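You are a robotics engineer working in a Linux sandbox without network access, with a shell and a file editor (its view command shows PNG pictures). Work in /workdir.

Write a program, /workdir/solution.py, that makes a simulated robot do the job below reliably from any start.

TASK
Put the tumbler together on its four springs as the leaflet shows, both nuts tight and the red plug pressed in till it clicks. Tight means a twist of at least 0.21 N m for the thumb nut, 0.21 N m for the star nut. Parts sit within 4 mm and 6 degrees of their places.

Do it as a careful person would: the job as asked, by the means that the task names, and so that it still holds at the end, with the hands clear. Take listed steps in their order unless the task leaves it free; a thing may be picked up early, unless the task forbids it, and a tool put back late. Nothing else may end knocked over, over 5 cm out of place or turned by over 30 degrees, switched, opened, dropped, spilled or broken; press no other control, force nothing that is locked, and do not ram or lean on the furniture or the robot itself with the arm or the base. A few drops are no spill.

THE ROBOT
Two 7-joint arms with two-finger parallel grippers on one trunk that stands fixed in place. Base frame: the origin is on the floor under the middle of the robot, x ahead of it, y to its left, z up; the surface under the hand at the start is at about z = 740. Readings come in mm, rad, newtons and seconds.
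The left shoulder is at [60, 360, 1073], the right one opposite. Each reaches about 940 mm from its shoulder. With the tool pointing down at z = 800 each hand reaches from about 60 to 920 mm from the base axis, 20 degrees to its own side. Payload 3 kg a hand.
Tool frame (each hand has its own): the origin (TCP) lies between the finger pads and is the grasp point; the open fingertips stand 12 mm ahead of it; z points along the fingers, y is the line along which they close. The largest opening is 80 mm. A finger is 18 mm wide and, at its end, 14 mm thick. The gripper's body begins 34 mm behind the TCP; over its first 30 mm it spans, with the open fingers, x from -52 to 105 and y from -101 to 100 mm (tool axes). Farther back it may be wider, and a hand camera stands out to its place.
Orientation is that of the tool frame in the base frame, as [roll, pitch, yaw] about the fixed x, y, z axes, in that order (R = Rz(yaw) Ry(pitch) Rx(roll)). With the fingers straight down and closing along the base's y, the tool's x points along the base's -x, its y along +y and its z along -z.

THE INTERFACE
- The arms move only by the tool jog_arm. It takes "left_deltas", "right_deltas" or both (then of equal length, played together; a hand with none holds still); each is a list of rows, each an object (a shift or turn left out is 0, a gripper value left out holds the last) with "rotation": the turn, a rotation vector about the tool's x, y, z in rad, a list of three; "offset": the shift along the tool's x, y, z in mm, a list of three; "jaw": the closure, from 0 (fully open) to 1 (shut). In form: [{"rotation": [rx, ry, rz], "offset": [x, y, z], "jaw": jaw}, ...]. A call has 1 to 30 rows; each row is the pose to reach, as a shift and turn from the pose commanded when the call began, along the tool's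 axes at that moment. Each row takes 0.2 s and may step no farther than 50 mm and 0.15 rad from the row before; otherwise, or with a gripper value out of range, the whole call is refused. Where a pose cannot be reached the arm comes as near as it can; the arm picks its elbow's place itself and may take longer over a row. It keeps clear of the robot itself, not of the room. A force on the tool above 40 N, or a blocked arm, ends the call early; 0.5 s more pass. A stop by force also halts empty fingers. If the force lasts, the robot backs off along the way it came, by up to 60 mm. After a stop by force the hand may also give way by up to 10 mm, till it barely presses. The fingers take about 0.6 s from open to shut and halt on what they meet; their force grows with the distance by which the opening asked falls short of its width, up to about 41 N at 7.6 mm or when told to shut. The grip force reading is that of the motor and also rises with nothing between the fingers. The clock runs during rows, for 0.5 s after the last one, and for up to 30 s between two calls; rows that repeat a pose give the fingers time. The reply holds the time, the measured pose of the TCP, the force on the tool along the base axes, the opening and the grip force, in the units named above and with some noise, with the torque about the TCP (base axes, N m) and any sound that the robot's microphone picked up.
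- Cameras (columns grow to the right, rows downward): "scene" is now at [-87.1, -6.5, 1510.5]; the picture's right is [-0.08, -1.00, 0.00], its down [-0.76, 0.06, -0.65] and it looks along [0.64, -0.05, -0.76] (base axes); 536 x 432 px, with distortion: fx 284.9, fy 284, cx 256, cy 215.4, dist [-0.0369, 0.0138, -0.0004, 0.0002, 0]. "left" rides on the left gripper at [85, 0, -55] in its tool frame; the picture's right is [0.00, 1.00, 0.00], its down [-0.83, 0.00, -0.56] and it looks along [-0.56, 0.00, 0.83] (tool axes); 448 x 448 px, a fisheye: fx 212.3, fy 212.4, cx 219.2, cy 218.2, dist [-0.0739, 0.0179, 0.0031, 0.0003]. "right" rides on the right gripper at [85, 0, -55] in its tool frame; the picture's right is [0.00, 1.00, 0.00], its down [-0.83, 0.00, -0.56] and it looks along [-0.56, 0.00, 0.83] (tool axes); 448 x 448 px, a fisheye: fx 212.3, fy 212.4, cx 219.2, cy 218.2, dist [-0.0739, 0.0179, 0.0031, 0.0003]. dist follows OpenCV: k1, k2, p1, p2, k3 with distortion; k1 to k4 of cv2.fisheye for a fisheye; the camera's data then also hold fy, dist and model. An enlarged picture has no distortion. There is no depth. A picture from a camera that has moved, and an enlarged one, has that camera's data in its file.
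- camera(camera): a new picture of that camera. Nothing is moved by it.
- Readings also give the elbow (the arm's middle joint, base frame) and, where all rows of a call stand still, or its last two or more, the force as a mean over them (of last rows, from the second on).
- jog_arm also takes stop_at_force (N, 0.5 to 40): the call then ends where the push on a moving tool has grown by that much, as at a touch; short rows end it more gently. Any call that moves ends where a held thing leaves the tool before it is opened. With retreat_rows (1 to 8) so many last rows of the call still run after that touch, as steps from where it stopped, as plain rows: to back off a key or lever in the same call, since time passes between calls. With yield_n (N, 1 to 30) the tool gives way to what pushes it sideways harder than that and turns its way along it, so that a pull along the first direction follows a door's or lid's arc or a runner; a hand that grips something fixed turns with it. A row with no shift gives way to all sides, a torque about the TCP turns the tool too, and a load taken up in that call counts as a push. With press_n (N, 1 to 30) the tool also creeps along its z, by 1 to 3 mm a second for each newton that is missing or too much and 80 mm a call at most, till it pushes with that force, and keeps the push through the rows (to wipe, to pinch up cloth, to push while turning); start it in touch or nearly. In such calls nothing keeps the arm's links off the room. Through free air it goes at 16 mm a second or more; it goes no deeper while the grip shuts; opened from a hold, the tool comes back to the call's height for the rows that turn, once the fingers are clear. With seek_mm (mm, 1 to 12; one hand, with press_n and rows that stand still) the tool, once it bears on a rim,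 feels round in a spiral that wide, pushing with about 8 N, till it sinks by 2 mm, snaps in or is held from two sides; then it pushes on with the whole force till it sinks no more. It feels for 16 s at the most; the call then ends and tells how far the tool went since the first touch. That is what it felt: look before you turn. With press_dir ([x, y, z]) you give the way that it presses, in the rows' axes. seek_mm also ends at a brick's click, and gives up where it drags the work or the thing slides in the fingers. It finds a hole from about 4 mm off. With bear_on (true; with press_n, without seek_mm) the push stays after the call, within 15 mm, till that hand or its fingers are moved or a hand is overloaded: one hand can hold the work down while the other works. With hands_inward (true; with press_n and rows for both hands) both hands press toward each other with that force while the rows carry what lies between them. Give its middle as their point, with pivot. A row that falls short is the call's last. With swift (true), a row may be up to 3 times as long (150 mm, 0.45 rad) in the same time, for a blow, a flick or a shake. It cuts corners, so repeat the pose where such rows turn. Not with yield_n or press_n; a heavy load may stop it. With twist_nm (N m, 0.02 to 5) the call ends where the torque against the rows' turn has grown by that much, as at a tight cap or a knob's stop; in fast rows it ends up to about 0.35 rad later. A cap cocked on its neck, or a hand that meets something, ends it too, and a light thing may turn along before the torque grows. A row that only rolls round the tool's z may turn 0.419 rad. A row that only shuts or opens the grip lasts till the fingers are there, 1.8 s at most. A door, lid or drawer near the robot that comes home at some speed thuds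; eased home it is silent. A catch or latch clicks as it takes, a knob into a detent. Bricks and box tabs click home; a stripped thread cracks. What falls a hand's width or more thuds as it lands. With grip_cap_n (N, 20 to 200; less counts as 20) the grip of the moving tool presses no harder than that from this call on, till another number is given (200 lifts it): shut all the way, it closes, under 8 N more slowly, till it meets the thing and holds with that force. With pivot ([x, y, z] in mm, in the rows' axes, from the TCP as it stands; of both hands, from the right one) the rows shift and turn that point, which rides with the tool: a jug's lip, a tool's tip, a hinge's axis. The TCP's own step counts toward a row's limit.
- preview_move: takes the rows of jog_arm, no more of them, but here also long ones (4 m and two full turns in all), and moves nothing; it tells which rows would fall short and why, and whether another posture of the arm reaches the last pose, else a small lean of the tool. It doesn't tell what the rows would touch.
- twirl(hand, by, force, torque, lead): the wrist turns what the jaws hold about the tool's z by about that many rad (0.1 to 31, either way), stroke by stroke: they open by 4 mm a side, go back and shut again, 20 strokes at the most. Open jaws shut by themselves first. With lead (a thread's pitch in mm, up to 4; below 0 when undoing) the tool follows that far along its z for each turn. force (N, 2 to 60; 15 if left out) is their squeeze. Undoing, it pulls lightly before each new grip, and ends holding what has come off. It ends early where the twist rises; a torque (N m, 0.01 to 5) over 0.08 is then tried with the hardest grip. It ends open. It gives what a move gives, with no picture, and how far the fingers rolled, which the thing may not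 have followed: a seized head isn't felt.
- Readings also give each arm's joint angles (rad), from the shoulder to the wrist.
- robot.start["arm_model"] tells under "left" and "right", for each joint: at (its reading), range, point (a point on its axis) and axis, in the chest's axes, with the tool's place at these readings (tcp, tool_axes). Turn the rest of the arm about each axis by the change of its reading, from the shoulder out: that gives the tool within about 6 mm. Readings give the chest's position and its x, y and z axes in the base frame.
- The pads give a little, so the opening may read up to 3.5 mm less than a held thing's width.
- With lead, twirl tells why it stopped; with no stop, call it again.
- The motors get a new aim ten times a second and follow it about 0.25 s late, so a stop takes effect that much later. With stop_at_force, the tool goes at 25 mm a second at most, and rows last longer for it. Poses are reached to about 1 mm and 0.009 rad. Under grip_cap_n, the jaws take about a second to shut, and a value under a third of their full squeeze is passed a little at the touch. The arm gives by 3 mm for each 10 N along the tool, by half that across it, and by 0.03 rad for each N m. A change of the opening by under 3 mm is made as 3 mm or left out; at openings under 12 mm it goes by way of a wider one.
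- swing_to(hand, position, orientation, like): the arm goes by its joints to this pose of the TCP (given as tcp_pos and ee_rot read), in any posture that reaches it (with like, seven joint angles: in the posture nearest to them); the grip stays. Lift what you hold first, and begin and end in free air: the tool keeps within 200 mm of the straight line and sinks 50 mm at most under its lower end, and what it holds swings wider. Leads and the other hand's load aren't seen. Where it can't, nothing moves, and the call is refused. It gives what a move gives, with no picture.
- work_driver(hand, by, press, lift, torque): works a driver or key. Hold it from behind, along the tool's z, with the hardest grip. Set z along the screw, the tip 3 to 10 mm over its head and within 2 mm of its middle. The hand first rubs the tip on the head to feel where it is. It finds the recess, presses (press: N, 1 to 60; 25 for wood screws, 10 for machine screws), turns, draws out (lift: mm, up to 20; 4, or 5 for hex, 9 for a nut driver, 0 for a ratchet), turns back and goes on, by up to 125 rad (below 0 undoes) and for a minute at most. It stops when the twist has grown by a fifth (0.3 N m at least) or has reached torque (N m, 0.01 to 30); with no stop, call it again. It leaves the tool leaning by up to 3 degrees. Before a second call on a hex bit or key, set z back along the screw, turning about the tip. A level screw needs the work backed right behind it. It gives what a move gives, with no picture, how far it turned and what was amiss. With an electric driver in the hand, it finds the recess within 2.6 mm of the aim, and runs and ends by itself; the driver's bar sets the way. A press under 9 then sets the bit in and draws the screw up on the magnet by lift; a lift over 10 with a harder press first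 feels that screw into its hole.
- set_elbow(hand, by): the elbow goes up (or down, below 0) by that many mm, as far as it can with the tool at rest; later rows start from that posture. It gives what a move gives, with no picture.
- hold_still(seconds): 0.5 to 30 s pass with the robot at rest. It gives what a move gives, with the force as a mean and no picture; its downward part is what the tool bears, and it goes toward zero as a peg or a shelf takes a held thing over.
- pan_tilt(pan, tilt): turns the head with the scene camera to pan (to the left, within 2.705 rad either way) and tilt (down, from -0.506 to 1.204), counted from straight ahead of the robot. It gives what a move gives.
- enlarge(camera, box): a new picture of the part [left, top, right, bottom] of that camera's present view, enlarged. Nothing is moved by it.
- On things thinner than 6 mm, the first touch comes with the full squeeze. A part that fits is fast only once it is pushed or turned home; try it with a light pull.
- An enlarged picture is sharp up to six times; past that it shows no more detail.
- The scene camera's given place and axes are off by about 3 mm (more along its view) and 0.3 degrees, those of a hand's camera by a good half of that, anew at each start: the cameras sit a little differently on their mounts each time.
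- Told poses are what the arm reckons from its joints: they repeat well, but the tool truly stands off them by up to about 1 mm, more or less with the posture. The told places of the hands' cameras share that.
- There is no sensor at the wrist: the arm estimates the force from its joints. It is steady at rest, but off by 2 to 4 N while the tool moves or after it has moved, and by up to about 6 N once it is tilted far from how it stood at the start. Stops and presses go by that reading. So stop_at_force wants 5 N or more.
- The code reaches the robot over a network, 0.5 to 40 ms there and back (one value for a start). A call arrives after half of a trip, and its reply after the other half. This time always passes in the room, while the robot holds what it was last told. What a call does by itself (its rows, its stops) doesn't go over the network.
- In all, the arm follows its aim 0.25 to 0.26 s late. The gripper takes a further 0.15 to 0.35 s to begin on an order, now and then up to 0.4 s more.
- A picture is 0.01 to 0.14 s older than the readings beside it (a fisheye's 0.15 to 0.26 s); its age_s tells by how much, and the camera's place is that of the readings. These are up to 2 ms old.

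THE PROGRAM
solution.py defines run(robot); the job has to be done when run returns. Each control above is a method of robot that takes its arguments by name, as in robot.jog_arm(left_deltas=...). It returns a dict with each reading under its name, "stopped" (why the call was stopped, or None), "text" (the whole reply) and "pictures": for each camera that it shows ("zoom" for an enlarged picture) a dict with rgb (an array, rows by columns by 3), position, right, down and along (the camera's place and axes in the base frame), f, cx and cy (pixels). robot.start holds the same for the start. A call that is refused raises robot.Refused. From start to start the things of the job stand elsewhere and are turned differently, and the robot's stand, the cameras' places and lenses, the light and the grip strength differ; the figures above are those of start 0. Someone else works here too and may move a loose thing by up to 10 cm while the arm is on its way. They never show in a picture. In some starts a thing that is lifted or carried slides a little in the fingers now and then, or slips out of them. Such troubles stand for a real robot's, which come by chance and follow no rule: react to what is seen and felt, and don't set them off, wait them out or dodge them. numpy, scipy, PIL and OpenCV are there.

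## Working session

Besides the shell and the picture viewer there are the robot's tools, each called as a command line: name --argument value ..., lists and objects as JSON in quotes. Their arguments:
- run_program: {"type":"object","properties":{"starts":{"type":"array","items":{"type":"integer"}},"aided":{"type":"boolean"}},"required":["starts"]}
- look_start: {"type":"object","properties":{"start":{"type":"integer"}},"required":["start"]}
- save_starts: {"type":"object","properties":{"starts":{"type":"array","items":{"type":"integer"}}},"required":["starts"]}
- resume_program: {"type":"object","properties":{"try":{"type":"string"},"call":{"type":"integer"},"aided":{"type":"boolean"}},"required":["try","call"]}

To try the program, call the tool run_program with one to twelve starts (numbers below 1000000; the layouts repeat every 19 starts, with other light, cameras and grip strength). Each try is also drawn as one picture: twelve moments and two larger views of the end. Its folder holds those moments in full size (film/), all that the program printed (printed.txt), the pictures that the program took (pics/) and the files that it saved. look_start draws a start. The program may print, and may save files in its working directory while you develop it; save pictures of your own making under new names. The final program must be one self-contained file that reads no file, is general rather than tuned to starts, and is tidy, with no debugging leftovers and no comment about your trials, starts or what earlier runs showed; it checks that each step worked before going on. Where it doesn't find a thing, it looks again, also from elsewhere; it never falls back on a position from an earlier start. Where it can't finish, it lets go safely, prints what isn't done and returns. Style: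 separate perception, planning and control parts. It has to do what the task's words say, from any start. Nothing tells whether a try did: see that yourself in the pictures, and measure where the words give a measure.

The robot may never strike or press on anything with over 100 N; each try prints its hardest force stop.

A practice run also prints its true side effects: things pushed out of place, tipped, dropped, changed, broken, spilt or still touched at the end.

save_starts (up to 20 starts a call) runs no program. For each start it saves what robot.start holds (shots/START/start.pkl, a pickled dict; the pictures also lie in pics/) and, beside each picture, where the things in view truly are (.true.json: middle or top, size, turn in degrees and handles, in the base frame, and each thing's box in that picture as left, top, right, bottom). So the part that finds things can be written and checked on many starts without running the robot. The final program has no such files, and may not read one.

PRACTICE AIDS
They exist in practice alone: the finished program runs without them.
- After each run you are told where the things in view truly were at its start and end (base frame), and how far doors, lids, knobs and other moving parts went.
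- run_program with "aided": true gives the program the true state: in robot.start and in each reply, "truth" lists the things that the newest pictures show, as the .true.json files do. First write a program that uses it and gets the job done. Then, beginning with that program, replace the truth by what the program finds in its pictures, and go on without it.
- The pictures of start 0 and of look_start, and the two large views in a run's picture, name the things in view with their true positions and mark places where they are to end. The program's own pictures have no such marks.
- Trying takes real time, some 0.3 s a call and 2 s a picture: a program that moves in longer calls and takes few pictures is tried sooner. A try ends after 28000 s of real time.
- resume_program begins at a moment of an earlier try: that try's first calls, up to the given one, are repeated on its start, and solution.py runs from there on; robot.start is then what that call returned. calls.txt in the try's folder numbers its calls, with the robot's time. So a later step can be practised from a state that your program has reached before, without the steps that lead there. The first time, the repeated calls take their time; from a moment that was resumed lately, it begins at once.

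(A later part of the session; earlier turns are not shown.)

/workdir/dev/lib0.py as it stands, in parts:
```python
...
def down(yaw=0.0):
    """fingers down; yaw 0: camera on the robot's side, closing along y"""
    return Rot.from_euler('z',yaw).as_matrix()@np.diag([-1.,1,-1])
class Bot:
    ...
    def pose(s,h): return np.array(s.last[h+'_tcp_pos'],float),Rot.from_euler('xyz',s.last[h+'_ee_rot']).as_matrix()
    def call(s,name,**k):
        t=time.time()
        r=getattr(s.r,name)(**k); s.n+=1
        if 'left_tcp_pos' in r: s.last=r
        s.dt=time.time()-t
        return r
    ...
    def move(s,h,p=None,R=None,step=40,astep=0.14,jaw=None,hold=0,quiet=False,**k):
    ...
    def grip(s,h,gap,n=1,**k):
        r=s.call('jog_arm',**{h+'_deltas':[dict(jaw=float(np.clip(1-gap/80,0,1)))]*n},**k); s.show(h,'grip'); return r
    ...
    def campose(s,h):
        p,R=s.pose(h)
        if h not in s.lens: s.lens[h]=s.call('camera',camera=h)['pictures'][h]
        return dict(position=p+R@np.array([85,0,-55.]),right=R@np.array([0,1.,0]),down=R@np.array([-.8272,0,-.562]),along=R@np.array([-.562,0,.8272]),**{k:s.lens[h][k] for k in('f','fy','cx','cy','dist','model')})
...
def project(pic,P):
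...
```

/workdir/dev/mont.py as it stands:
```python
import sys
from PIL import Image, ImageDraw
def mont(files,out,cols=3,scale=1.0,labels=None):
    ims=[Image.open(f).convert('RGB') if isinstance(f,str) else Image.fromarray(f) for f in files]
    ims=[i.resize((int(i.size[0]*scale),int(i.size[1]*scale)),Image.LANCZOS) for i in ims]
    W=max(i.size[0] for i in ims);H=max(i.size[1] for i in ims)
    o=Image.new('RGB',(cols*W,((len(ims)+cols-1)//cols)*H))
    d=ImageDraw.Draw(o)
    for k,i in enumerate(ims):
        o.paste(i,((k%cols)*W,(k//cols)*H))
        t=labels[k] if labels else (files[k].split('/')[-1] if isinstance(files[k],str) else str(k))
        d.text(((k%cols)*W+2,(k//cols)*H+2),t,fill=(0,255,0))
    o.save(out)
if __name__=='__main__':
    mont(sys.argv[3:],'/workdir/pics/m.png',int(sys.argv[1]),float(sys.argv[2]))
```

```bash
cd /workdir && df -h . | tail -1 && mkdir -p src && cat > dev/lib1.py <<'E'
import numpy as np, pickle, time
from scipy.spatial.transform import Rotation as Rot
exec(open('/workdir/dev/lib0.py').read()) if False else None
E
rm dev/lib1.py
cat > dev/c1.py <<'E'
def go(b,h,p,yaw,yaws_):
    y0=yaws_[h]; p0=b.cmd[h][0].copy(); p=np.array(p,float)
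    n=int(max(1,np.ceil(abs(yaw-y0)/2.5)))
    for i in range(n):
        a=(i+1)/n
        b.move(h,p0+(p-p0)*a,down(y0+(yaw-y0)*a),step=48,astep=0.148,quiet=True,hold=1)
    yaws_[h]=yaw
def run(robot):
    t0=time.time()
    b=Bot(robot); b.lenient=True; Y=dict(left=0.,right=0.); D=[]
    T={}
    def keep(tag,r,key):
        D.append(dict(tag=tag,pic=r['pictures'][key],last={k:v for k,v in b.last.items() if k not in('pictures','truth')},truth=r.get('truth')))
        return r['pictures'][key]
    def shot(tag,c): return keep(tag,b.call('camera',camera=c),c)
    def zoom(tag,c,P,half):
        pic=b.campose(c) if c!='scene' else b.lens['scene']
        H,W=(448,448) if c!='scene' else (432,536)
        u=project(pic,np.array([P],float))[0]; u=np.clip(u,half,[W-half,H-half])
        return keep(tag,b.call('enlarge',camera=c,box=[int(u[0]-half),int(u[1]-half),int(u[0]+half),int(u[1]+half)]),'zoom')
    things=robot.start['truth']
    B=[t for t in things if t['name']=='tumbler base'][0]['centre']
    sg=dict(left=1,right=-1)
    for h in sg: go(b,h,[480,B[1]+sg[h]*190,1070],0,Y)
    b.call('hold_still',seconds=0.5)
    for h in sg:
        shot('A',h)
        zoom('Az',h,[470,B[1]+sg[h]*150,745],100)
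        zoom('Az',h,[720,B[1]+sg[h]*150,745],80)
    for h in sg: go(b,h,[720,B[1]+sg[h]*190,1070],-sg[h]*np.pi,Y)
    b.call('hold_still',seconds=0.5)
    for h in sg:
        shot('B',h)
        zoom('Bz',h,[780,B[1]+sg[h]*150,745],100)
    for h in sg: go(b,h,[380,sg[h]*520,1100],0,Y)
    shot('S','scene'); things=D[-1]['truth']
    zoom('Sz','scene',[620,B[1],745],100)
    pend=[t for t in things if t['name']=='gold fan pendant'][0]['centre']
    sh=np.array([pend[0]-577,pend[1]-325,0])
    for h in sg:
        go(b,h,[B[0],B[1],1070],0,Y)
        for k,yaw in enumerate([1.2,-0.3,-1.8,-3.3]):
            go(b,h,[B[0],B[1],900],yaw*sg[h],Y); b.call('hold_still',seconds=0.5)
            zoom('cal',h,[B[0],B[1],800],90)
        go(b,h,[B[0],B[1],900],0,Y)
        b.grip(h,80); zoom('fing80',h,b.pose(h)[0],110)
        b.grip(h,20); b.call('hold_still',seconds=0.5); zoom('fing20',h,b.pose(h)[0],45); b.grip(h,60)
        for t in things:
            if 'centre' not in t or 'pendant' in t['name'] or 'cloth' in t['name'] or 'base' in t['name']: continue
            P=np.array(t['centre']); q=P-sh
            if (P[1]>B[1])!=(h=='left') or np.hypot(P[0]-60,P[1]-sg[h]*360)>770 or (q[0]>660 and q[1]<-290) or q[0]>760: continue
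            big=t['size'][0]>100
            if big:
                go(b,h,[P[0],P[1],950],0,Y); b.call('hold_still',seconds=0.5); zoom('hi:'+t['name'],h,P,75)
                go(b,h,[P[0],P[1],880],0,Y); b.call('hold_still',seconds=0.5); zoom('lo:'+t['name'],h,P,100)
            else:
                go(b,h,[P[0],P[1],900],0,Y); b.call('hold_still',seconds=0.5); zoom('hi:'+t['name'],h,P,38)
                go(b,h,[P[0],P[1],830],0,Y); b.call('hold_still',seconds=0.5); zoom('lo:'+t['name'],h,P,45)
            go(b,h,[P[0],P[1],900],0,Y)
        go(b,h,b.cmd[h][0]*[1,1,0]+[0,0,1050],0,Y)
        go(b,h,[380,sg[h]*520,1100],0,Y)
    pickle.dump(D,open('data.pkl','wb'))
    print('real',time.time()-t0,t0,time.time(),'sim',b.last['clock'],len(D))
E
cat dev/lib0.py dev/c1.py > solution.py
```

```text
/dev/vda        252G  1.5G   80G   2% /
```

run_program --starts '[1,2,3,4]' --aided true

```text
start 1: the program crashed; ended at 28 s after 24 calls; force stops 0; side effects: none; picture: runs/014_start1/film.png
truly, at the start (base frame, mm): tumbler base middle [629.0, -15.0, 776.0], turned 5.0 degrees; coil spring middle [701.0, -129.0, 755.0], turned -19.0 degrees; coil spring middle [753.0, -59.0, 755.0], turned -151.0 degrees; coil spring middle [753.0, 9.0, 755.0], turned -33.0 degrees; coil spring middle [724.0, -299.0, 755.0], turned -88.0 degrees; shaker plate middle [711.0, 166.0, 796.0], turned -98.0 degrees; tumbler bowl middle [389.0, 43.0, 770.0], turned 99.0 degrees; clamp washer middle [600.0, -140.0, 744.0], turned 7.0 degrees; tumbler lid middle [452.0, -211.0, 751.0], turned 55.0 degrees; rubber washer middle [896.0, -277.0, 744.0], turned -27.0 degrees; thumb nut middle [724.0, -188.0, 747.0], turned -67.0 degrees; star nut middle [634.0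, -248.0, 749.0], turned 50.0 degrees; filler plug middle [366.0, -79.0, 749.0], turned -21.0 degrees; cloth middle [596.0, -467.0, 756.0], its own corners [[550.0, -560.0, 752.0], [600.0, -549.0, 755.0], [592.0, -360.0, 741.0], [530.0, -453.0, 741.0]], 28% lying open; copper fan pendant middle [505.0, 325.0, 770.0], turned -90.0 degrees; black fan pendant middle [541.0, 325.0, 770.0], turned -90.0 degrees
truly, at the end (base frame, mm): tumbler base middle [629.0, -15.0, 776.0], turned 5.0 degrees; coil spring middle [701.0, -129.0, 755.0], turned -19.0 degrees; coil spring middle [753.0, -59.0, 755.0], turned -151.0 degrees; coil spring middle [753.0, 9.0, 755.0], turned -33.0 degrees; coil spring middle [724.0, -299.0, 755.0], turned -88.0 degrees; shaker plate middle [711.0, 166.0, 796.0], turned -98.0 degrees; tumbler bowl middle [389.0, 43.0, 770.0], turned 99.0 degrees; clamp washer middle [600.0, -140.0, 744.0], turned 7.0 degrees; tumbler lid middle [452.0, -211.0, 751.0], turned 55.0 degrees; rubber washer middle [896.0, -277.0, 744.0], turned -27.0 degrees; thumb nut middle [724.0, -188.0, 747.0], turned -67.0 degrees; star nut middle [634.0, -248.0, 749.0], turned 50.0 degrees; filler plug middle [366.0, -79.0, 749.0], turned -21.0 degrees; hook bar middle [497.0, 530.0, 748.0], turned -90.0 degrees; copper fan pendant middle [505.0, 325.0, 770.0], turned -90.0 degrees; rack foot middle [605.0, 530.0, 859.0], turned -90.0 degrees
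Traceback (most recent call last):
  File "solution.py", line 144, in run
    pend=[t for t in things if t['name']=='gold fan pendant'][0]['centre']
         ~~~~~~~~~~~~~~~~~~~~~~~~~~~~~~~~~~~~~~~~~~~~~~~~~~~~^^^
IndexError: list index out of range

start 2: the program crashed; ended at 28 s after 24 calls; force stops 0; side effects: none; picture: runs/014_start2/film.png
truly, at the start (base frame, mm): tumbler base middle [734.0, 64.0, 776.0], turned -78.0 degrees; coil spring middle [532.0, 112.0, 755.0], turned -140.0 degrees; coil spring middle [780.0, -67.0, 755.0], turned 85.0 degrees; coil spring middle [854.0, 81.0, 755.0], turned -39.0 degrees; coil spring middle [616.0, 103.0, 755.0], turned -2.0 degrees; shaker plate middle [792.0, 300.0, 796.0], turned 87.0 degrees; tumbler bowl middle [616.0, 263.0, 770.0], turned -35.0 degrees; clamp washer middle [528.0, -96.0, 744.0], turned 93.0 degrees; tumbler lid middle [655.0, -115.0, 751.0], turned -90.0 degrees; rubber washer middle [823.0, -183.0, 744.0], turned 13.0 degrees; thumb nut middle [832.0, -69.0, 747.0], turned -102.0 degrees; star nut middle [770.0, -248.0, 749.0], turned 49.0 degrees; filler plug middle [474.0, 129.0, 749.0], turned 171.0 degrees; cloth middle [696.0, -367.0, 756.0], its own corners [[649.0, -460.0, 752.0], [700.0, -449.0, 755.0], [692.0, -260.0, 741.0], [630.0, -353.0, 741.0]], 28% lying open; copper fan pendant middle [605.0, 425.0, 770.0], turned -90.0 degrees; black fan pendant middle [641.0, 425.0, 770.0], turned -90.0 degrees
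truly, at the end (base frame, mm): tumbler base middle [734.0, 64.0, 776.0], turned -78.0 degrees; coil spring middle [532.0, 112.0, 755.0], turned -140.0 degrees; coil spring middle [780.0, -67.0, 755.0], turned 85.0 degrees; coil spring middle [854.0, 81.0, 755.0], turned -39.0 degrees; coil spring middle [616.0, 103.0, 755.0], turned -2.0 degrees; shaker plate middle [792.0, 300.0, 796.0], turned 87.0 degrees; tumbler bowl middle [616.0, 263.0, 770.0], turned -35.0 degrees; clamp washer middle [528.0, -96.0, 744.0], turned 93.0 degrees; tumbler lid middle [655.0, -115.0, 751.0], turned -90.0 degrees; rubber washer middle [823.0, -183.0, 744.0], turned 13.0 degrees; thumb nut middle [832.0, -69.0, 747.0], turned -102.0 degrees; star nut middle [770.0, -248.0, 749.0], turned 49.0 degrees; filler plug middle [474.0, 129.0, 749.0], turned 171.0 degrees; copper fan pendant middle [605.0, 425.0, 770.0], turned -90.0 degrees; hook bar middle [597.0, 630.0, 748.0], turned -90.0 degrees; black fan pendant middle [641.0, 425.0, 770.0], turned -90.0 degrees
Traceback (most recent call last):
  File "solution.py", line 144, in run
    pend=[t for t in things if t['name']=='gold fan pendant'][0]['centre']
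         ~~~~~~~~~~~~~~~~~~~~~~~~~~~~~~~~~~~~~~~~~~~~~~~~~~~~^^^
IndexError: list index out of range

start 3: the program crashed; ended at 29 s after 24 calls; force stops 0; side effects: none; picture: runs/014_start3/film.png
truly, at the start (base frame, mm): tumbler base middle [690.0, 25.0, 776.0], turned -90.0 degrees; coil spring middle [554.0, 99.0, 755.0], turned -77.0 degrees; coil spring middle [842.0, -135.0, 755.0], turned 112.0 degrees; coil spring middle [765.0, -336.0, 755.0], turned -118.0 degrees; coil spring middle [854.0, 78.0, 755.0], turned -30.0 degrees; shaker plate middle [802.0, 195.0, 796.0], turned -86.0 degrees; tumbler bowl middle [602.0, 237.0, 770.0], turned -171.0 degrees; clamp washer middle [788.0, -87.0, 744.0], turned 164.0 degrees; tumbler lid middle [638.0, -151.0, 751.0], turned -81.0 degrees; rubber washer middle [834.0, -182.0, 744.0], turned 152.0 degrees; thumb nut middle [837.0, 25.0, 747.0], turned 168.0 degrees; star nut middle [765.0, -214.0, 749.0], turned -149.0 degrees; filler plug middle [449.0, -81.0, 749.0], turned -44.0 degrees; cloth middle [696.0, -417.0, 756.0], its own corners [[649.0, -510.0, 752.0], [700.0, -499.0, 755.0], [692.0, -310.0, 741.0], [630.0, -403.0, 741.0]], 28% lying open; copper fan pendant middle [605.0, 375.0, 770.0], turned -90.0 degrees; black fan pendant middle [641.0, 375.0, 770.0], turned -90.0 degrees
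truly, at the end (base frame, mm): tumbler base middle [690.0, 25.0, 776.0], turned -90.0 degrees; coil spring middle [554.0, 99.0, 755.0], turned -77.0 degrees; coil spring middle [842.0, -135.0, 755.0], turned 112.0 degrees; coil spring middle [765.0, -336.0, 755.0], turned -118.0 degrees; coil spring middle [854.0, 78.0, 755.0], turned -30.0 degrees; shaker plate middle [802.0, 195.0, 796.0], turned -86.0 degrees; tumbler bowl middle [602.0, 237.0, 770.0], turned -171.0 degrees; clamp washer middle [788.0, -87.0, 744.0], turned 164.0 degrees; tumbler lid middle [638.0, -151.0, 751.0], turned -81.0 degrees; rubber washer middle [834.0, -182.0, 744.0], turned 152.0 degrees; thumb nut middle [837.0, 25.0, 747.0], turned 168.0 degrees; star nut middle [765.0, -214.0, 749.0], turned -149.0 degrees; filler plug middle [449.0, -81.0, 749.0], turned -44.0 degrees; hook bar middle [597.0, 580.0, 748.0], turned -90.0 degrees; copper fan pendant middle [605.0, 375.0, 770.0], turned -90.0 degrees; black fan pendant middle [641.0, 375.0, 770.0], turned -90.0 degrees
Traceback (most recent call last):
  File "solution.py", line 144, in run
    pend=[t for t in things if t['name']=='gold fan pendant'][0]['centre']
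         ~~~~~~~~~~~~~~~~~~~~~~~~~~~~~~~~~~~~~~~~~~~~~~~~~~~~^^^
IndexError: list index out of range

start 4: the program crashed; ended at 28 s after 24 calls; force stops 0; side effects: none; picture: runs/014_start4/film.png
truly, at the start (base frame, mm): tumbler base middle [612.0, -7.0, 776.0], turned 87.0 degrees; coil spring middle [434.0, -60.0, 755.0], turned 134.0 degrees; coil spring middle [535.0, -120.0, 755.0], turned 90.0 degrees; coil spring middle [662.0, -119.0, 755.0], turned -47.0 degrees; coil spring middle [762.0, -32.0, 755.0], turned -88.0 degrees; shaker plate middle [715.0, 153.0, 796.0], turned -87.0 degrees; tumbler bowl middle [491.0, 180.0, 770.0], turned -16.0 degrees; clamp washer middle [716.0, -170.0, 744.0], turned -143.0 degrees; tumbler lid middle [581.0, -249.0, 751.0], turned -175.0 degrees; rubber washer middle [801.0, -339.0, 744.0], turned -13.0 degrees; thumb nut middle [698.0, -292.0, 747.0], turned -81.0 degrees; star nut middle [847.0, -279.0, 749.0], turned 154.0 degrees; filler plug middle [381.0, -30.0, 749.0], turned 80.0 degrees; cloth middle [596.0, -467.0, 756.0], its own corners [[549.0, -560.0, 752.0], [600.0, -549.0, 755.0], [592.0, -360.0, 741.0], [530.0, -453.0, 741.0]], 28% lying open; black fan pendant middle [541.0, 325.0, 770.0], turned -90.0 degrees; gold fan pendant middle [577.0, 325.0, 770.0], turned -90.0 degrees
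truly, at the end (base frame, mm): tumbler base middle [612.0, -7.0, 776.0], turned 87.0 degrees; coil spring middle [434.0, -60.0, 755.0], turned 134.0 degrees; coil spring middle [535.0, -120.0, 755.0], turned 90.0 degrees; coil spring middle [662.0, -119.0, 755.0], turned -47.0 degrees; coil spring middle [762.0, -32.0, 755.0], turned -88.0 degrees; shaker plate middle [715.0, 153.0, 796.0], turned -87.0 degrees; tumbler bowl middle [491.0, 180.0, 770.0], turned -16.0 degrees; clamp washer middle [716.0, -170.0, 744.0], turned -143.0 degrees; tumbler lid middle [581.0, -249.0, 751.0], turned -175.0 degrees; rubber washer middle [801.0, -339.0, 744.0], turned -13.0 degrees; thumb nut middle [698.0, -292.0, 747.0], turned -81.0 degrees; star nut middle [847.0, -279.0, 749.0], turned 154.0 degrees; filler plug middle [381.0, -30.0, 749.0], turned 80.0 degrees; hook bar middle [497.0, 530.0, 748.0], turned -90.0 degrees; copper fan pendant middle [505.0, 325.0, 770.0], turned -90.0 degrees; cloth middle [596.0, -467.0, 756.0], its own corners [[549.0, -560.0, 752.0], [600.0, -549.0, 755.0], [592.0, -360.0, 741.0], [530.0, -453.0, 741.0]], 28% lying open
Traceback (most recent call last):
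  File "solution.py", line 144, in run
    pend=[t for t in things if t['name']=='gold fan pendant'][0]['centre']
         ~~~~~~~~~~~~~~~~~~~~~~~~~~~~~~~~~~~~~~~~~~~~~~~~~~~~^^^
IndexError: list index out of range
```

```bash
cd /workdir; ls runs; tail -n 2 runs/01[4-9]*/printed.txt
```

```text
002_start0
003_start0
004_start0
005_start0
006_start0
007_start0
008_start0
009_start0
010_start0
011_start0
012_start0
013_start0
014_start1
014_start2
014_start3
014_start4
==> runs/014_start1/printed.txt <==
         ~~~~~~~~~~~~~~~~~~~~~~~~~~~~~~~~~~~~~~~~~~~~~~~~~~~~^^^
IndexError: list index out of range

==> runs/014_start2/printed.txt <==
         ~~~~~~~~~~~~~~~~~~~~~~~~~~~~~~~~~~~~~~~~~~~~~~~~~~~~^^^
IndexError: list index out of range

==> runs/014_start3/printed.txt <==
         ~~~~~~~~~~~~~~~~~~~~~~~~~~~~~~~~~~~~~~~~~~~~~~~~~~~~^^^
IndexError: list index out of range

==> runs/014_start4/printed.txt <==
         ~~~~~~~~~~~~~~~~~~~~~~~~~~~~~~~~~~~~~~~~~~~~~~~~~~~~^^^
IndexError: list index out of range
```

```bash
cd /workdir && python3 - <<'E'
s=open('dev/c1.py').read()
s=s.replace("""    pend=[t for t in things if t['name']=='gold fan pendant'][0]['centre']
    sh=np.array([pend[0]-577,pend[1]-325,0])""","""    pend=[t for t in robot.start['truth'] if 'pendant' in t['name']][0]['centre']
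    sh=np.array([100 if B[0]>670 else 0,pend[1]-325,0])""")
open('dev/c1.py','w').write(s)
E
cat dev/lib0.py dev/c1.py > solution.py
```

```text
(no output)
```

run_program --starts '[1,2,7,9,10,15]' --aided true

```text
start 1: the program ran to its end; ended at 158 s after 147 calls; force stops 0; side effects: none; picture: runs/015_start1/film.png
truly, at the start (base frame, mm): tumbler base middle [629.0, -15.0, 776.0], turned 5.0 degrees; coil spring middle [701.0, -129.0, 755.0], turned -19.0 degrees; coil spring middle [753.0, -59.0, 755.0], turned -151.0 degrees; coil spring middle [753.0, 9.0, 755.0], turned -33.0 degrees; coil spring middle [724.0, -299.0, 755.0], turned -88.0 degrees; shaker plate middle [711.0, 166.0, 796.0], turned -98.0 degrees; tumbler bowl middle [389.0, 43.0, 770.0], turned 99.0 degrees; clamp washer middle [600.0, -140.0, 744.0], turned 7.0 degrees; tumbler lid middle [452.0, -211.0, 751.0], turned 55.0 degrees; rubber washer middle [896.0, -277.0, 744.0], turned -27.0 degrees; thumb nut middle [724.0, -188.0, 747.0], turned -67.0 degrees; star nut middle [634.0, -248.0, 749.0], turned 50.0 degrees; filler plug middle [366.0, -79.0, 749.0], turned -21.0 degrees; cloth middle [596.0, -467.0, 756.0], its own corners [[550.0, -560.0, 752.0], [600.0, -549.0, 755.0], [592.0, -360.0, 741.0], [530.0, -453.0, 741.0]], 28% lying open; copper fan pendant middle [505.0, 325.0, 770.0], turned -90.0 degrees; black fan pendant middle [541.0, 325.0, 770.0], turned -90.0 degrees
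truly, at the end (base frame, mm): tumbler base middle [629.0, -15.0, 776.0], turned 5.0 degrees; coil spring middle [701.0, -129.0, 755.0], turned -19.0 degrees; coil spring middle [753.0, -59.0, 755.0], turned -151.0 degrees; coil spring middle [753.0, 9.0, 755.0], turned -33.0 degrees; coil spring middle [724.0, -299.0, 755.0], turned -88.0 degrees; shaker plate middle [711.0, 166.0, 796.0], turned -98.0 degrees; tumbler bowl middle [389.0, 43.0, 770.0], turned 99.0 degrees; clamp washer middle [600.0, -140.0, 744.0], turned 7.0 degrees; tumbler lid middle [452.0, -211.0, 751.0], turned 55.0 degrees; rubber washer middle [896.0, -277.0, 744.0], turned -27.0 degrees; thumb nut middle [724.0, -188.0, 747.0], turned -67.0 degrees; star nut middle [634.0, -248.0, 749.0], turned 50.0 degrees; filler plug middle [366.0, -79.0, 749.0], turned -21.0 degrees; hook bar middle [497.0, 530.0, 748.0], turned -90.0 degrees; copper fan pendant middle [505.0, 325.0, 770.0], turned -90.0 degrees; rack foot middle [605.0, 530.0, 859.0], turned -90.0 degrees
#40 grip left t=53.3 p=[628.7 -15.  900.1] err=[-0.3  0.   0.1] [-0.001 -0.003  0.001] F=[-0.6, 0.2, 1.6] T=[-0.11, -0.14, 0.02] gap=80.0 gf=0.1  dt=0.6
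#42 grip left t=54.6 p=[628.4 -15.  900.1] err=[-0.6  0.   0.1] [0.001 0.003 0.002] F=[-0.3, 0.6, 1.9] T=[-0.16, -0.11, 0.05] gap=20.0 gf=0.0  dt=0.9
#45 grip left t=56.9 p=[628.4 -15.  900.1] err=[-0.6  0.   0.1] [0.001 0.003 0.002] F=[-0.4, 0.6, 1.8] T=[-0.16, -0.13, 0.03] gap=60.0 gf=0.0  dt=0.8
#91 grip right t=110.1 p=[629.  -15.6 899.5] err=[ 0.  -0.6 -0.5] [ 0.004 -0.    -0.001] F=[0.7, -0.2, -1.0] T=[0.09, 0.04, -0.04] gap=80.0 gf=0.1  dt=0.6
#93 grip right t=111.4 p=[629.  -15.6 899.5] err=[ 0.  -0.6 -0.5] [ 0.004 -0.    -0.001] F=[0.8, -0.2, -1.1] T=[0.1, 0.06, -0.04] gap=20.5 gf=0.0  dt=1.1
#96 grip right t=113.8 p=[629.  -15.6 899.5] err=[ 0.  -0.6 -0.5] [ 0.004 -0.    -0.001] F=[0.5, -0.1, -0.8] T=[0.09, 0.03, -0.04] gap=60.5 gf=0.0  dt=0.8
real 171.21645879745483 1798283084.9204106 1798283256.1368706 sim 158.4 46

start 2: the program ran to its end; ended at 143 s after 126 calls; force stops 0; side effects: none; picture: runs/015_start2/film.png
truly, at the start (base frame, mm): tumbler base middle [734.0, 64.0, 776.0], turned -78.0 degrees; coil spring middle [532.0, 112.0, 755.0], turned -140.0 degrees; coil spring middle [780.0, -67.0, 755.0], turned 85.0 degrees; coil spring middle [854.0, 81.0, 755.0], turned -39.0 degrees; coil spring middle [616.0, 103.0, 755.0], turned -2.0 degrees; shaker plate middle [792.0, 300.0, 796.0], turned 87.0 degrees; tumbler bowl middle [616.0, 263.0, 770.0], turned -35.0 degrees; clamp washer middle [528.0, -96.0, 744.0], turned 93.0 degrees; tumbler lid middle [655.0, -115.0, 751.0], turned -90.0 degrees; rubber washer middle [823.0, -183.0, 744.0], turned 13.0 degrees; thumb nut middle [832.0, -69.0, 747.0], turned -102.0 degrees; star nut middle [770.0, -248.0, 749.0], turned 49.0 degrees; filler plug middle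 [474.0, 129.0, 749.0], turned 171.0 degrees; cloth middle [696.0, -367.0, 756.0], its own corners [[649.0, -460.0, 752.0], [700.0, -449.0, 755.0], [692.0, -260.0, 741.0], [630.0, -353.0, 741.0]], 28% lying open; copper fan pendant middle [605.0, 425.0, 770.0], turned -90.0 degrees; black fan pendant middle [641.0, 425.0, 770.0], turned -90.0 degrees
truly, at the end (base frame, mm): tumbler base middle [734.0, 64.0, 776.0], turned -78.0 degrees; coil spring middle [532.0, 112.0, 755.0], turned -140.0 degrees; coil spring middle [780.0, -67.0, 755.0], turned 85.0 degrees; coil spring middle [854.0, 81.0, 755.0], turned -39.0 degrees; coil spring middle [616.0, 103.0, 755.0], turned -2.0 degrees; shaker plate middle [792.0, 300.0, 796.0], turned 87.0 degrees; tumbler bowl middle [616.0, 263.0, 770.0], turned -35.0 degrees; clamp washer middle [528.0, -96.0, 744.0], turned 93.0 degrees; tumbler lid middle [655.0, -115.0, 751.0], turned -90.0 degrees; rubber washer middle [823.0, -183.0, 744.0], turned 13.0 degrees; thumb nut middle [832.0, -69.0, 747.0], turned -102.0 degrees; star nut middle [770.0, -248.0, 749.0], turned 49.0 degrees; filler plug middle [474.0, 129.0, 749.0], turned 171.0 degrees; copper fan pendant middle [605.0, 425.0, 770.0], turned -90.0 degrees; black fan pendant middle [641.0, 425.0, 770.0], turned -90.0 degrees; hook bar middle [597.0, 630.0, 748.0], turned -90.0 degrees
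#40 grip left t=53.8 p=[734.1  64.  899.7] err=[ 0.1  0.  -0.3] [-0.     0.003  0.006] F=[-2.0, -2.9, 1.8] T=[0.25, 0.04, 0.17] gap=80.0 gf=0.0  dt=0.5
#42 grip left t=55.1 p=[734.1  64.  899.6] err=[ 0.1  0.  -0.4] [-0.     0.003  0.006] F=[-2.0, -2.9, 1.8] T=[0.26, 0.04, 0.16] gap=19.8 gf=0.2  dt=1.1
#45 grip left t=57.5 p=[734.1  63.9 899.6] err=[ 0.1 -0.1 -0.4] [-0.     0.003  0.006] F=[-2.0, -3.0, 1.8] T=[0.25, 0.03, 0.14] gap=59.7 gf=0.0  dt=1.2
#90 SHORT right t=101.0 p=[ 722.    46.8 1070. ] err=[-12.  -17.2   0. ] [ 0.001  0.002 -0.002] F=[0.4, -0.9, 1.0] T=[0.15, 0.02, -0.02] gap=80.0 gf=0.0 right hand out of reach, approached as far as the arm can: row 15 (row 15: the arm is stretched; short by 21.0 mm and 0.0 rad) dt=3.6
#105 grip right t=123.3 p=[734.9  64.  901.1] err=[0.9 0.  1.1] [-0.004 -0.     0.004] F=[-0.5, -1.1, 0.7] T=[0.08, -0.13, 0.1] gap=80.0 gf=0.1  dt=1.0
#107 grip right t=124.8 p=[734.9  64.  901. ] err=[0.9 0.  1. ] [-0.004 -0.     0.004] F=[-0.2, -1.3, 0.9] T=[0.1, -0.11, 0.1] gap=19.8 gf=0.1  dt=1.2
#110 grip right t=126.9 p=[734.9  64.  901. ] err=[0.9 0.  1. ] [-0.004 -0.     0.004] F=[-0.5, -1.3, 0.7] T=[0.1, -0.14, 0.11] gap=59.8 gf=0.0  dt=0.7
real 153.12298583984375 1798283064.0353813 1798283217.1583693 sim 143.1 40

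start 7: the program ran to its end; ended at 164 s after 154 calls; force stops 0; side effects: none; picture: runs/015_start7/film.png
truly, at the start (base frame, mm): tumbler base middle [555.0, 89.0, 776.0], turned -101.0 degrees; coil spring middle [672.0, 89.0, 755.0], turned -107.0 degrees; coil spring middle [393.0, 82.0, 755.0], turned 55.0 degrees; coil spring middle [765.0, -175.0, 755.0], turned 142.0 degrees; coil spring middle [730.0, 98.0, 755.0], turned -161.0 degrees; shaker plate middle [716.0, 285.0, 796.0], turned 80.0 degrees; tumbler bowl middle [519.0, 284.0, 770.0], turned -69.0 degrees; clamp washer middle [560.0, -187.0, 744.0], turned 16.0 degrees; tumbler lid middle [436.0, -101.0, 751.0], turned 76.0 degrees; rubber washer middle [654.0, -83.0, 744.0], turned 156.0 degrees; thumb nut middle [694.0, 31.0, 747.0], turned 89.0 degrees; star nut middle [727.0, -87.0, 749.0], turned -71.0 degrees; filler plug middle [656.0, -30.0, 749.0], turned -148.0 degrees; black fan pendant middle [541.0, 425.0, 770.0], turned -90.0 degrees; gold fan pendant middle [577.0, 425.0, 770.0], turned -90.0 degrees; copper fan pendant middle [505.0, 425.0, 770.0], turned -90.0 degrees
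truly, at the end (base frame, mm): tumbler base middle [555.0, 89.0, 776.0], turned -101.0 degrees; coil spring middle [672.0, 89.0, 755.0], turned -107.0 degrees; coil spring middle [393.0, 82.0, 755.0], turned 55.0 degrees; coil spring middle [765.0, -175.0, 755.0], turned 142.0 degrees; coil spring middle [730.0, 98.0, 755.0], turned -161.0 degrees; shaker plate middle [716.0, 285.0, 796.0], turned 80.0 degrees; tumbler bowl middle [519.0, 284.0, 770.0], turned -69.0 degrees; clamp washer middle [560.0, -187.0, 744.0], turned 16.0 degrees; tumbler lid middle [436.0, -101.0, 751.0], turned 76.0 degrees; rubber washer middle [654.0, -83.0, 744.0], turned 156.0 degrees; thumb nut middle [694.0, 31.0, 747.0], turned 89.0 degrees; star nut middle [727.0, -87.0, 749.0], turned -71.0 degrees; filler plug middle [656.0, -30.0, 749.0], turned -148.0 degrees; copper fan pendant middle [505.0, 425.0, 770.0], turned -90.0 degrees; black fan pendant middle [541.0, 425.0, 770.0], turned -90.0 degrees; hook bar middle [497.0, 630.0, 748.0], turned -90.0 degrees
#40 grip left t=53.1 p=[554.8  89.  899.8] err=[-0.2  0.  -0.2] [-0.006  0.002 -0.004] F=[1.4, 0.0, -0.3] T=[0.01, 0.08, 0.07] gap=79.9 gf=0.1  dt=0.6
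#42 grip left t=54.4 p=[554.8  89.  899.8] err=[-0.2  0.  -0.2] [-0.006  0.002 -0.004] F=[1.4, 0.0, -0.3] T=[0.0, 0.08, 0.06] gap=20.5 gf=0.1  dt=0.9
#45 grip left t=56.8 p=[554.8  89.  899.8] err=[-0.2  0.  -0.2] [-0.006  0.002 -0.004] F=[1.4, 0.0, -0.3] T=[0.01, 0.08, 0.07] gap=60.4 gf=0.0  dt=1.0
#91 grip right t=109.5 p=[554.7  88.9 899.4] err=[-0.3 -0.1 -0.6] [-0.004  0.003  0.002] F=[0.4, 0.6, -0.1] T=[-0.03, 0.02, 0.12] gap=79.9 gf=0.1  dt=1.3
#93 grip right t=111.0 p=[554.7  88.8 899.3] err=[-0.3 -0.2 -0.7] [-0.004  0.003  0.002] F=[0.4, 0.5, -0.1] T=[-0.02, 0.03, 0.12] gap=19.5 gf=0.0  dt=1.0
#96 grip right t=113.1 p=[554.7  88.8 899.3] err=[-0.3 -0.2 -0.7] [-0.004  0.003  0.002] F=[0.3, 0.5, -0.1] T=[-0.02, 0.02, 0.12] gap=59.7 gf=0.0  dt=0.6
real 179.841712474823 1798283062.529817 1798283242.3715315 sim 163.8 48

start 9: the program ran to its end; ended at 163 s after 154 calls; force stops 0; side effects: none; picture: runs/015_start9/film.png
truly, at the start (base frame, mm): tumbler base middle [590.0, -75.0, 776.0], turned -90.0 degrees; coil spring middle [720.0, -76.0, 755.0], turned -61.0 degrees; coil spring middle [705.0, -20.0, 755.0], turned 106.0 degrees; coil spring middle [489.0, -130.0, 755.0], turned 156.0 degrees; coil spring middle [708.0, -271.0, 755.0], turned -16.0 degrees; shaker plate middle [707.0, 104.0, 796.0], turned -85.0 degrees; tumbler bowl middle [479.0, 131.0, 770.0], turned 154.0 degrees; clamp washer middle [745.0, -215.0, 744.0], turned -96.0 degrees; tumbler lid middle [375.0, -257.0, 751.0], turned -106.0 degrees; rubber washer middle [556.0, -243.0, 744.0], turned -83.0 degrees; thumb nut middle [615.0, -256.0, 747.0], turned 10.0 degrees; star nut middle [801.0, -423.0, 749.0], turned -6.0 degrees; filler plug middle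 [759.0, -359.0, 749.0], turned 178.0 degrees; copper fan pendant middle [505.0, 275.0, 770.0], turned -90.0 degrees; black fan pendant middle [541.0, 275.0, 770.0], turned -90.0 degrees; gold fan pendant middle [577.0, 275.0, 770.0], turned -90.0 degrees
truly, at the end (base frame, mm): tumbler base middle [590.0, -75.0, 776.0], turned -90.0 degrees; coil spring middle [720.0, -76.0, 755.0], turned -61.0 degrees; coil spring middle [705.0, -20.0, 755.0], turned 106.0 degrees; coil spring middle [489.0, -130.0, 755.0], turned 156.0 degrees; coil spring middle [708.0, -271.0, 755.0], turned -16.0 degrees; shaker plate middle [707.0, 104.0, 796.0], turned -85.0 degrees; tumbler bowl middle [479.0, 131.0, 770.0], turned 154.0 degrees; clamp washer middle [745.0, -215.0, 744.0], turned -96.0 degrees; tumbler lid middle [375.0, -257.0, 751.0], turned -106.0 degrees; rubber washer middle [556.0, -243.0, 744.0], turned -83.0 degrees; thumb nut middle [615.0, -256.0, 747.0], turned 10.0 degrees; star nut middle [801.0, -423.0, 749.0], turned -6.0 degrees; filler plug middle [759.0, -359.0, 749.0], turned 178.0 degrees; hook bar middle [497.0, 480.0, 748.0], turned -90.0 degrees; cloth middle [596.0, -517.0, 756.0], its own corners [[550.0, -610.0, 752.0], [600.0, -599.0, 755.0], [592.0, -410.0, 741.0], [530.0, -503.0, 741.0]], 28% lying open; rack foot middle [605.0, 480.0, 859.0], turned -90.0 degrees
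#40 grip left t=53.3 p=[590.4 -74.9 899.7] err=[ 0.4  0.1 -0.3] [-0.002  0.002  0.004] F=[-2.2, 1.4, -1.1] T=[-0.1, -0.12, -0.09] gap=79.9 gf=0.1  dt=0.5
#42 grip left t=54.8 p=[590.4 -74.9 899.7] err=[ 0.4  0.1 -0.3] [-0.002  0.002  0.004] F=[-2.2, 1.4, -1.1] T=[-0.11, -0.13, -0.06] gap=19.7 gf=0.0  dt=1.0
#45 grip left t=57.0 p=[590.4 -74.9 899.7] err=[ 0.4  0.1 -0.3] [-0.002  0.002  0.004] F=[-2.2, 1.3, -1.1] T=[-0.11, -0.11, -0.06] gap=59.6 gf=0.0  dt=0.7
#98 grip right t=114.3 p=[590.  -74.7 900.4] err=[0.  0.3 0.4] [-0.    -0.     0.004] F=[-0.4, -0.1, 0.1] T=[-0.04, 0.04, 0.17] gap=79.9 gf=0.1  dt=0.5
#100 grip right t=115.6 p=[590.  -74.7 900.4] err=[0.  0.3 0.4] [-0.    -0.     0.004] F=[-0.4, -0.1, 0.1] T=[-0.05, 0.04, 0.17] gap=20.4 gf=0.0  dt=1.1
#103 grip right t=117.8 p=[590.  -74.7 900.4] err=[0.  0.3 0.4] [-0.    -0.     0.004] F=[-0.3, -0.1, 0.1] T=[-0.05, 0.04, 0.17] gap=60.3 gf=0.0  dt=0.6
real 175.06660199165344 1798283083.1672986 1798283258.233902 sim 162.5 48

start 10: the program ran to its end; ended at 140 s after 126 calls; force stops 1, the hardest at 40 N; side effects: none; picture: runs/015_start10/film.png
truly, at the start (base frame, mm): tumbler base middle [640.0, -75.0, 776.0], turned -90.0 degrees; coil spring middle [529.0, -27.0, 755.0], turned -9.0 degrees; coil spring middle [791.0, -270.0, 755.0], turned 3.0 degrees; coil spring middle [796.0, -216.0, 755.0], turned -57.0 degrees; coil spring middle [574.0, -295.0, 755.0], turned -8.0 degrees; shaker plate middle [771.0, 108.0, 796.0], turned -90.0 degrees; tumbler bowl middle [589.0, 114.0, 770.0], turned 30.0 degrees; clamp washer middle [857.0, -347.0, 744.0], turned 113.0 degrees; tumbler lid middle [427.0, -189.0, 751.0], turned -108.0 degrees; rubber washer middle [586.0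, -251.0, 744.0], turned -73.0 degrees; thumb nut middle [798.0, -49.0, 747.0], turned 75.0 degrees; star nut middle [797.0, -103.0, 749.0], turned 167.0 degrees; filler plug middle [624.0, -193.0, 749.0], turned 10.0 degrees; cloth middle [646.0, -517.0, 756.0], its own corners [[600.0, -610.0, 752.0], [650.0, -599.0, 755.0], [642.0, -410.0, 741.0], [580.0, -503.0, 741.0]], 28% lying open; copper fan pendant middle [555.0, 275.0, 770.0], turned -90.0 degrees; black fan pendant middle [591.0, 275.0, 770.0], turned -90.0 degrees
truly, at the end (base frame, mm): tumbler base middle [640.0, -75.0, 776.0], turned -90.0 degrees; coil spring middle [529.0, -27.0, 755.0], turned -9.0 degrees; coil spring middle [791.0, -270.0, 755.0], turned 3.0 degrees; coil spring middle [796.0, -216.0, 755.0], turned -57.0 degrees; coil spring middle [574.0, -295.0, 755.0], turned -8.0 degrees; shaker plate middle [771.0, 108.0, 796.0], turned -90.0 degrees; tumbler bowl middle [589.0, 114.0, 770.0], turned 30.0 degrees; clamp washer middle [857.0, -347.0, 744.0], turned 113.0 degrees; tumbler lid middle [427.0, -189.0, 751.0], turned -108.0 degrees; rubber washer middle [586.0, -251.0, 744.0], turned -73.0 degrees; thumb nut middle [798.0, -49.0, 747.0], turned 75.0 degrees; star nut middle [797.0, -103.0, 749.0], turned 167.0 degrees; filler plug middle [624.0, -193.0, 749.0], turned 10.0 degrees; hook bar middle [547.0, 480.0, 748.0], turned -90.0 degrees; cloth middle [646.0, -517.0, 756.0], its own corners [[600.0, -610.0, 752.0], [650.0, -599.0, 755.0], [642.0, -410.0, 741.0], [580.0, -503.0, 741.0]], 28% lying open; rack foot middle [655.0, 480.0, 859.0], turned -90.0 degrees
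#40 grip left t=53.7 p=[639.8 -74.4 899.8] err=[-0.2  0.6 -0.2] [-0.002  0.004 -0.001] F=[-2.7, 0.3, -0.7] T=[0.01, -0.29, -0.2] gap=80.0 gf=0.1  dt=0.5
#42 grip left t=55.2 p=[639.8 -74.4 899.8] err=[-0.2  0.6 -0.2] [ 0.001  0.004 -0.001] F=[-2.7, 0.2, -0.7] T=[0.0, -0.31, -0.19] gap=19.7 gf=0.0  dt=1.2
#45 grip left t=57.6 p=[639.7 -74.4 899.7] err=[-0.3  0.6 -0.3] [ 0.001  0.004 -0.001] F=[-2.7, 0.2, -0.7] T=[0.02, -0.29, -0.21] gap=59.7 gf=0.0  dt=1.1
#91 grip right t=109.6 p=[639.3 -75.2 898.4] err=[-0.7 -0.2 -1.6] [-0.001 -0.     0.002] F=[0.0, -1.6, 0.2] T=[0.13, -0.03, -0.02] gap=80.0 gf=0.0  dt=0.5
#93 grip right t=110.9 p=[639.3 -74.7 898.2] err=[-0.7  0.3 -1.8] [-0.006 -0.     0.002] F=[-0.1, -1.3, -0.7] T=[0.21, -0.11, 0.01] gap=20.0 gf=0.1  dt=1.1
#96 grip right t=113.2 p=[639.3 -74.7 898.3] err=[-0.7  0.3 -1.7] [-0.006 -0.     0.002] F=[-0.2, -1.4, -0.7] T=[0.23, -0.11, 0.01] gap=60.0 gf=0.2  dt=0.8
real 154.33715391159058 1798283064.1577878 1798283218.4949443 sim 140.0 40

start 15: the program ran to its end; ended at 160 s after 147 calls; force stops 0; side effects: none; picture: runs/015_start15/film.png
truly, at the start (base frame, mm): tumbler base middle [580.0, -130.0, 776.0], turned -87.0 degrees; coil spring middle [713.0, -157.0, 755.0], turned 40.0 degrees; coil spring middle [588.0, -29.0, 755.0], turned -2.0 degrees; coil spring middle [693.0, -261.0, 755.0], turned 34.0 degrees; coil spring middle [756.0, -121.0, 755.0], turned -25.0 degrees; shaker plate middle [715.0, 40.0, 796.0], turned -94.0 degrees; tumbler bowl middle [464.0, 73.0, 770.0], turned -74.0 degrees; clamp washer middle [837.0, -428.0, 744.0], turned -129.0 degrees; tumbler lid middle [575.0, -331.0, 751.0], turned -98.0 degrees; rubber washer middle [433.0, -167.0, 744.0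], turned 51.0 degrees; thumb nut middle [704.0, -309.0, 747.0], turned -4.0 degrees; star nut middle [739.0, -378.0, 749.0], turned 114.0 degrees; filler plug middle [728.0, -73.0, 749.0], turned -147.0 degrees; black fan pendant middle [541.0, 225.0, 770.0], turned -90.0 degrees; copper fan pendant middle [505.0, 225.0, 770.0], turned -90.0 degrees; gold fan pendant middle [577.0, 225.0, 770.0], turned -90.0 degrees
truly, at the end (base frame, mm): tumbler base middle [580.0, -130.0, 776.0], turned -87.0 degrees; coil spring middle [713.0, -157.0, 755.0], turned 40.0 degrees; coil spring middle [588.0, -29.0, 755.0], turned -2.0 degrees; coil spring middle [693.0, -261.0, 755.0], turned 34.0 degrees; coil spring middle [756.0, -121.0, 755.0], turned -25.0 degrees; shaker plate middle [715.0, 40.0, 796.0], turned -94.0 degrees; tumbler bowl middle [464.0, 73.0, 770.0], turned -74.0 degrees; clamp washer middle [837.0, -428.0, 744.0], turned -129.0 degrees; tumbler lid middle [575.0, -331.0, 751.0], turned -98.0 degrees; rubber washer middle [433.0, -167.0, 744.0], turned 51.0 degrees; thumb nut middle [704.0, -309.0, 747.0], turned -4.0 degrees; star nut middle [739.0, -378.0, 749.0], turned 114.0 degrees; filler plug middle [728.0, -73.0, 749.0], turned -147.0 degrees; hook bar middle [497.0, 430.0, 748.0], turned -90.0 degrees; cloth middle [596.0, -567.0, 756.0], its own corners [[549.0, -660.0, 752.0], [600.0, -649.0, 755.0], [592.0, -460.0, 741.0], [530.0, -553.0, 741.0]], 28% lying open; rack foot middle [605.0, 430.0, 859.0], turned -90.0 degrees
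#40 grip left t=54.2 p=[ 579.9 -129.9  900. ] err=[-0.1  0.1  0. ] [0.002 0.002 0.001] F=[-1.1, 0.6, 0.8] T=[0.11, -0.14, -0.04] gap=80.1 gf=0.2  dt=0.4
#42 grip left t=55.5 p=[ 579.9 -129.9  900. ] err=[-0.1  0.1  0. ] [0.002 0.002 0.001] F=[-1.0, 0.6, 0.7] T=[0.12, -0.14, -0.05] gap=19.6 gf=0.0  dt=0.8
#45 grip left t=57.7 p=[ 579.9 -129.9  900. ] err=[-0.1  0.1  0. ] [0.002 0.002 0.001] F=[-1.1, 0.7, 0.9] T=[0.11, -0.14, -0.05] gap=59.8 gf=0.1  dt=1.2
#98 grip right t=115.8 p=[ 579.9 -130.   899.9] err=[-0.1  0.  -0.1] [ 0.004 -0.002  0.004] F=[-0.1, 1.4, 0.6] T=[-0.13, 0.03, 0.08] gap=80.1 gf=0.0  dt=0.6
#100 grip right t=117.1 p=[ 579.9 -130.   899.9] err=[-0.1  0.  -0.1] [ 0.004 -0.002  0.004] F=[-0.3, 1.3, 0.6] T=[-0.12, 0.01, 0.08] gap=20.3 gf=0.1  dt=1.0
#103 grip right t=119.3 p=[ 579.9 -130.   899.9] err=[-0.1  0.  -0.1] [ 0.004 -0.002  0.004] F=[-0.2, 1.4, 0.6] T=[-0.13, 0.03, 0.08] gap=60.5 gf=0.0  dt=0.7
real 174.46516036987305 1798283064.1260912 1798283238.591254 sim 160.0 46
```

```bash
cd /workdir; tail -qn 1 runs/015*/printed.txt; grep -c SHORT runs/015*/printed.txt
```

```text
real 171.21645879745483 1798283084.9204106 1798283256.1368706 sim 158.4 46
real 154.33715391159058 1798283064.1577878 1798283218.4949443 sim 140.0 40
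real 174.46516036987305 1798283064.1260912 1798283238.591254 sim 160.0 46
real 153.12298583984375 1798283064.0353813 1798283217.1583693 sim 143.1 40
real 179.841712474823 1798283062.529817 1798283242.3715315 sim 163.8 48
real 175.06660199165344 1798283083.1672986 1798283258.233902 sim 162.5 48
runs/015_start1/printed.txt:0
runs/015_start10/printed.txt:0
runs/015_start15/printed.txt:0
runs/015_start2/printed.txt:1
runs/015_start7/printed.txt:0
runs/015_start9/printed.txt:0
```

```bash
cd /workdir; grep -n -i -B3 -A2 "stop" runs/015_start10/calls.txt | cut -c1-220 | head -20; cat > dev/ld.py <<'E'
import pickle,numpy as np,glob,json,sys
sys.path.insert(0,'/workdir/dev')
from mont import mont
def load(s,run='015'): return pickle.load(open(f'/workdir/runs/{run}_start{s}/data.pkl','rb'))
def truth(s):
    T={}
    for f in glob.glob(f'/workdir/shots/{s%19}/pics/*.true.json'):
        for t in json.load(open(f))['things']:
            if 'centre' in t and 'pendant' not in t['name'] and 'cloth' not in t['name']: T[(t['name'],tuple(t['centre']))]=t
    return list(T.values())
E
python3 - <<'E'
import sys; sys.path.insert(0,'dev')
from ld import *
D=load(1)
d=[x for x in D if x['tag'] in('A','Az','B','Bz','S','Sz')]
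mont([x['pic']['rgb'] for x in d],'pics/m.png',4,0.85,[x['tag'] for x in d])
E
```

```text
(no output)
```

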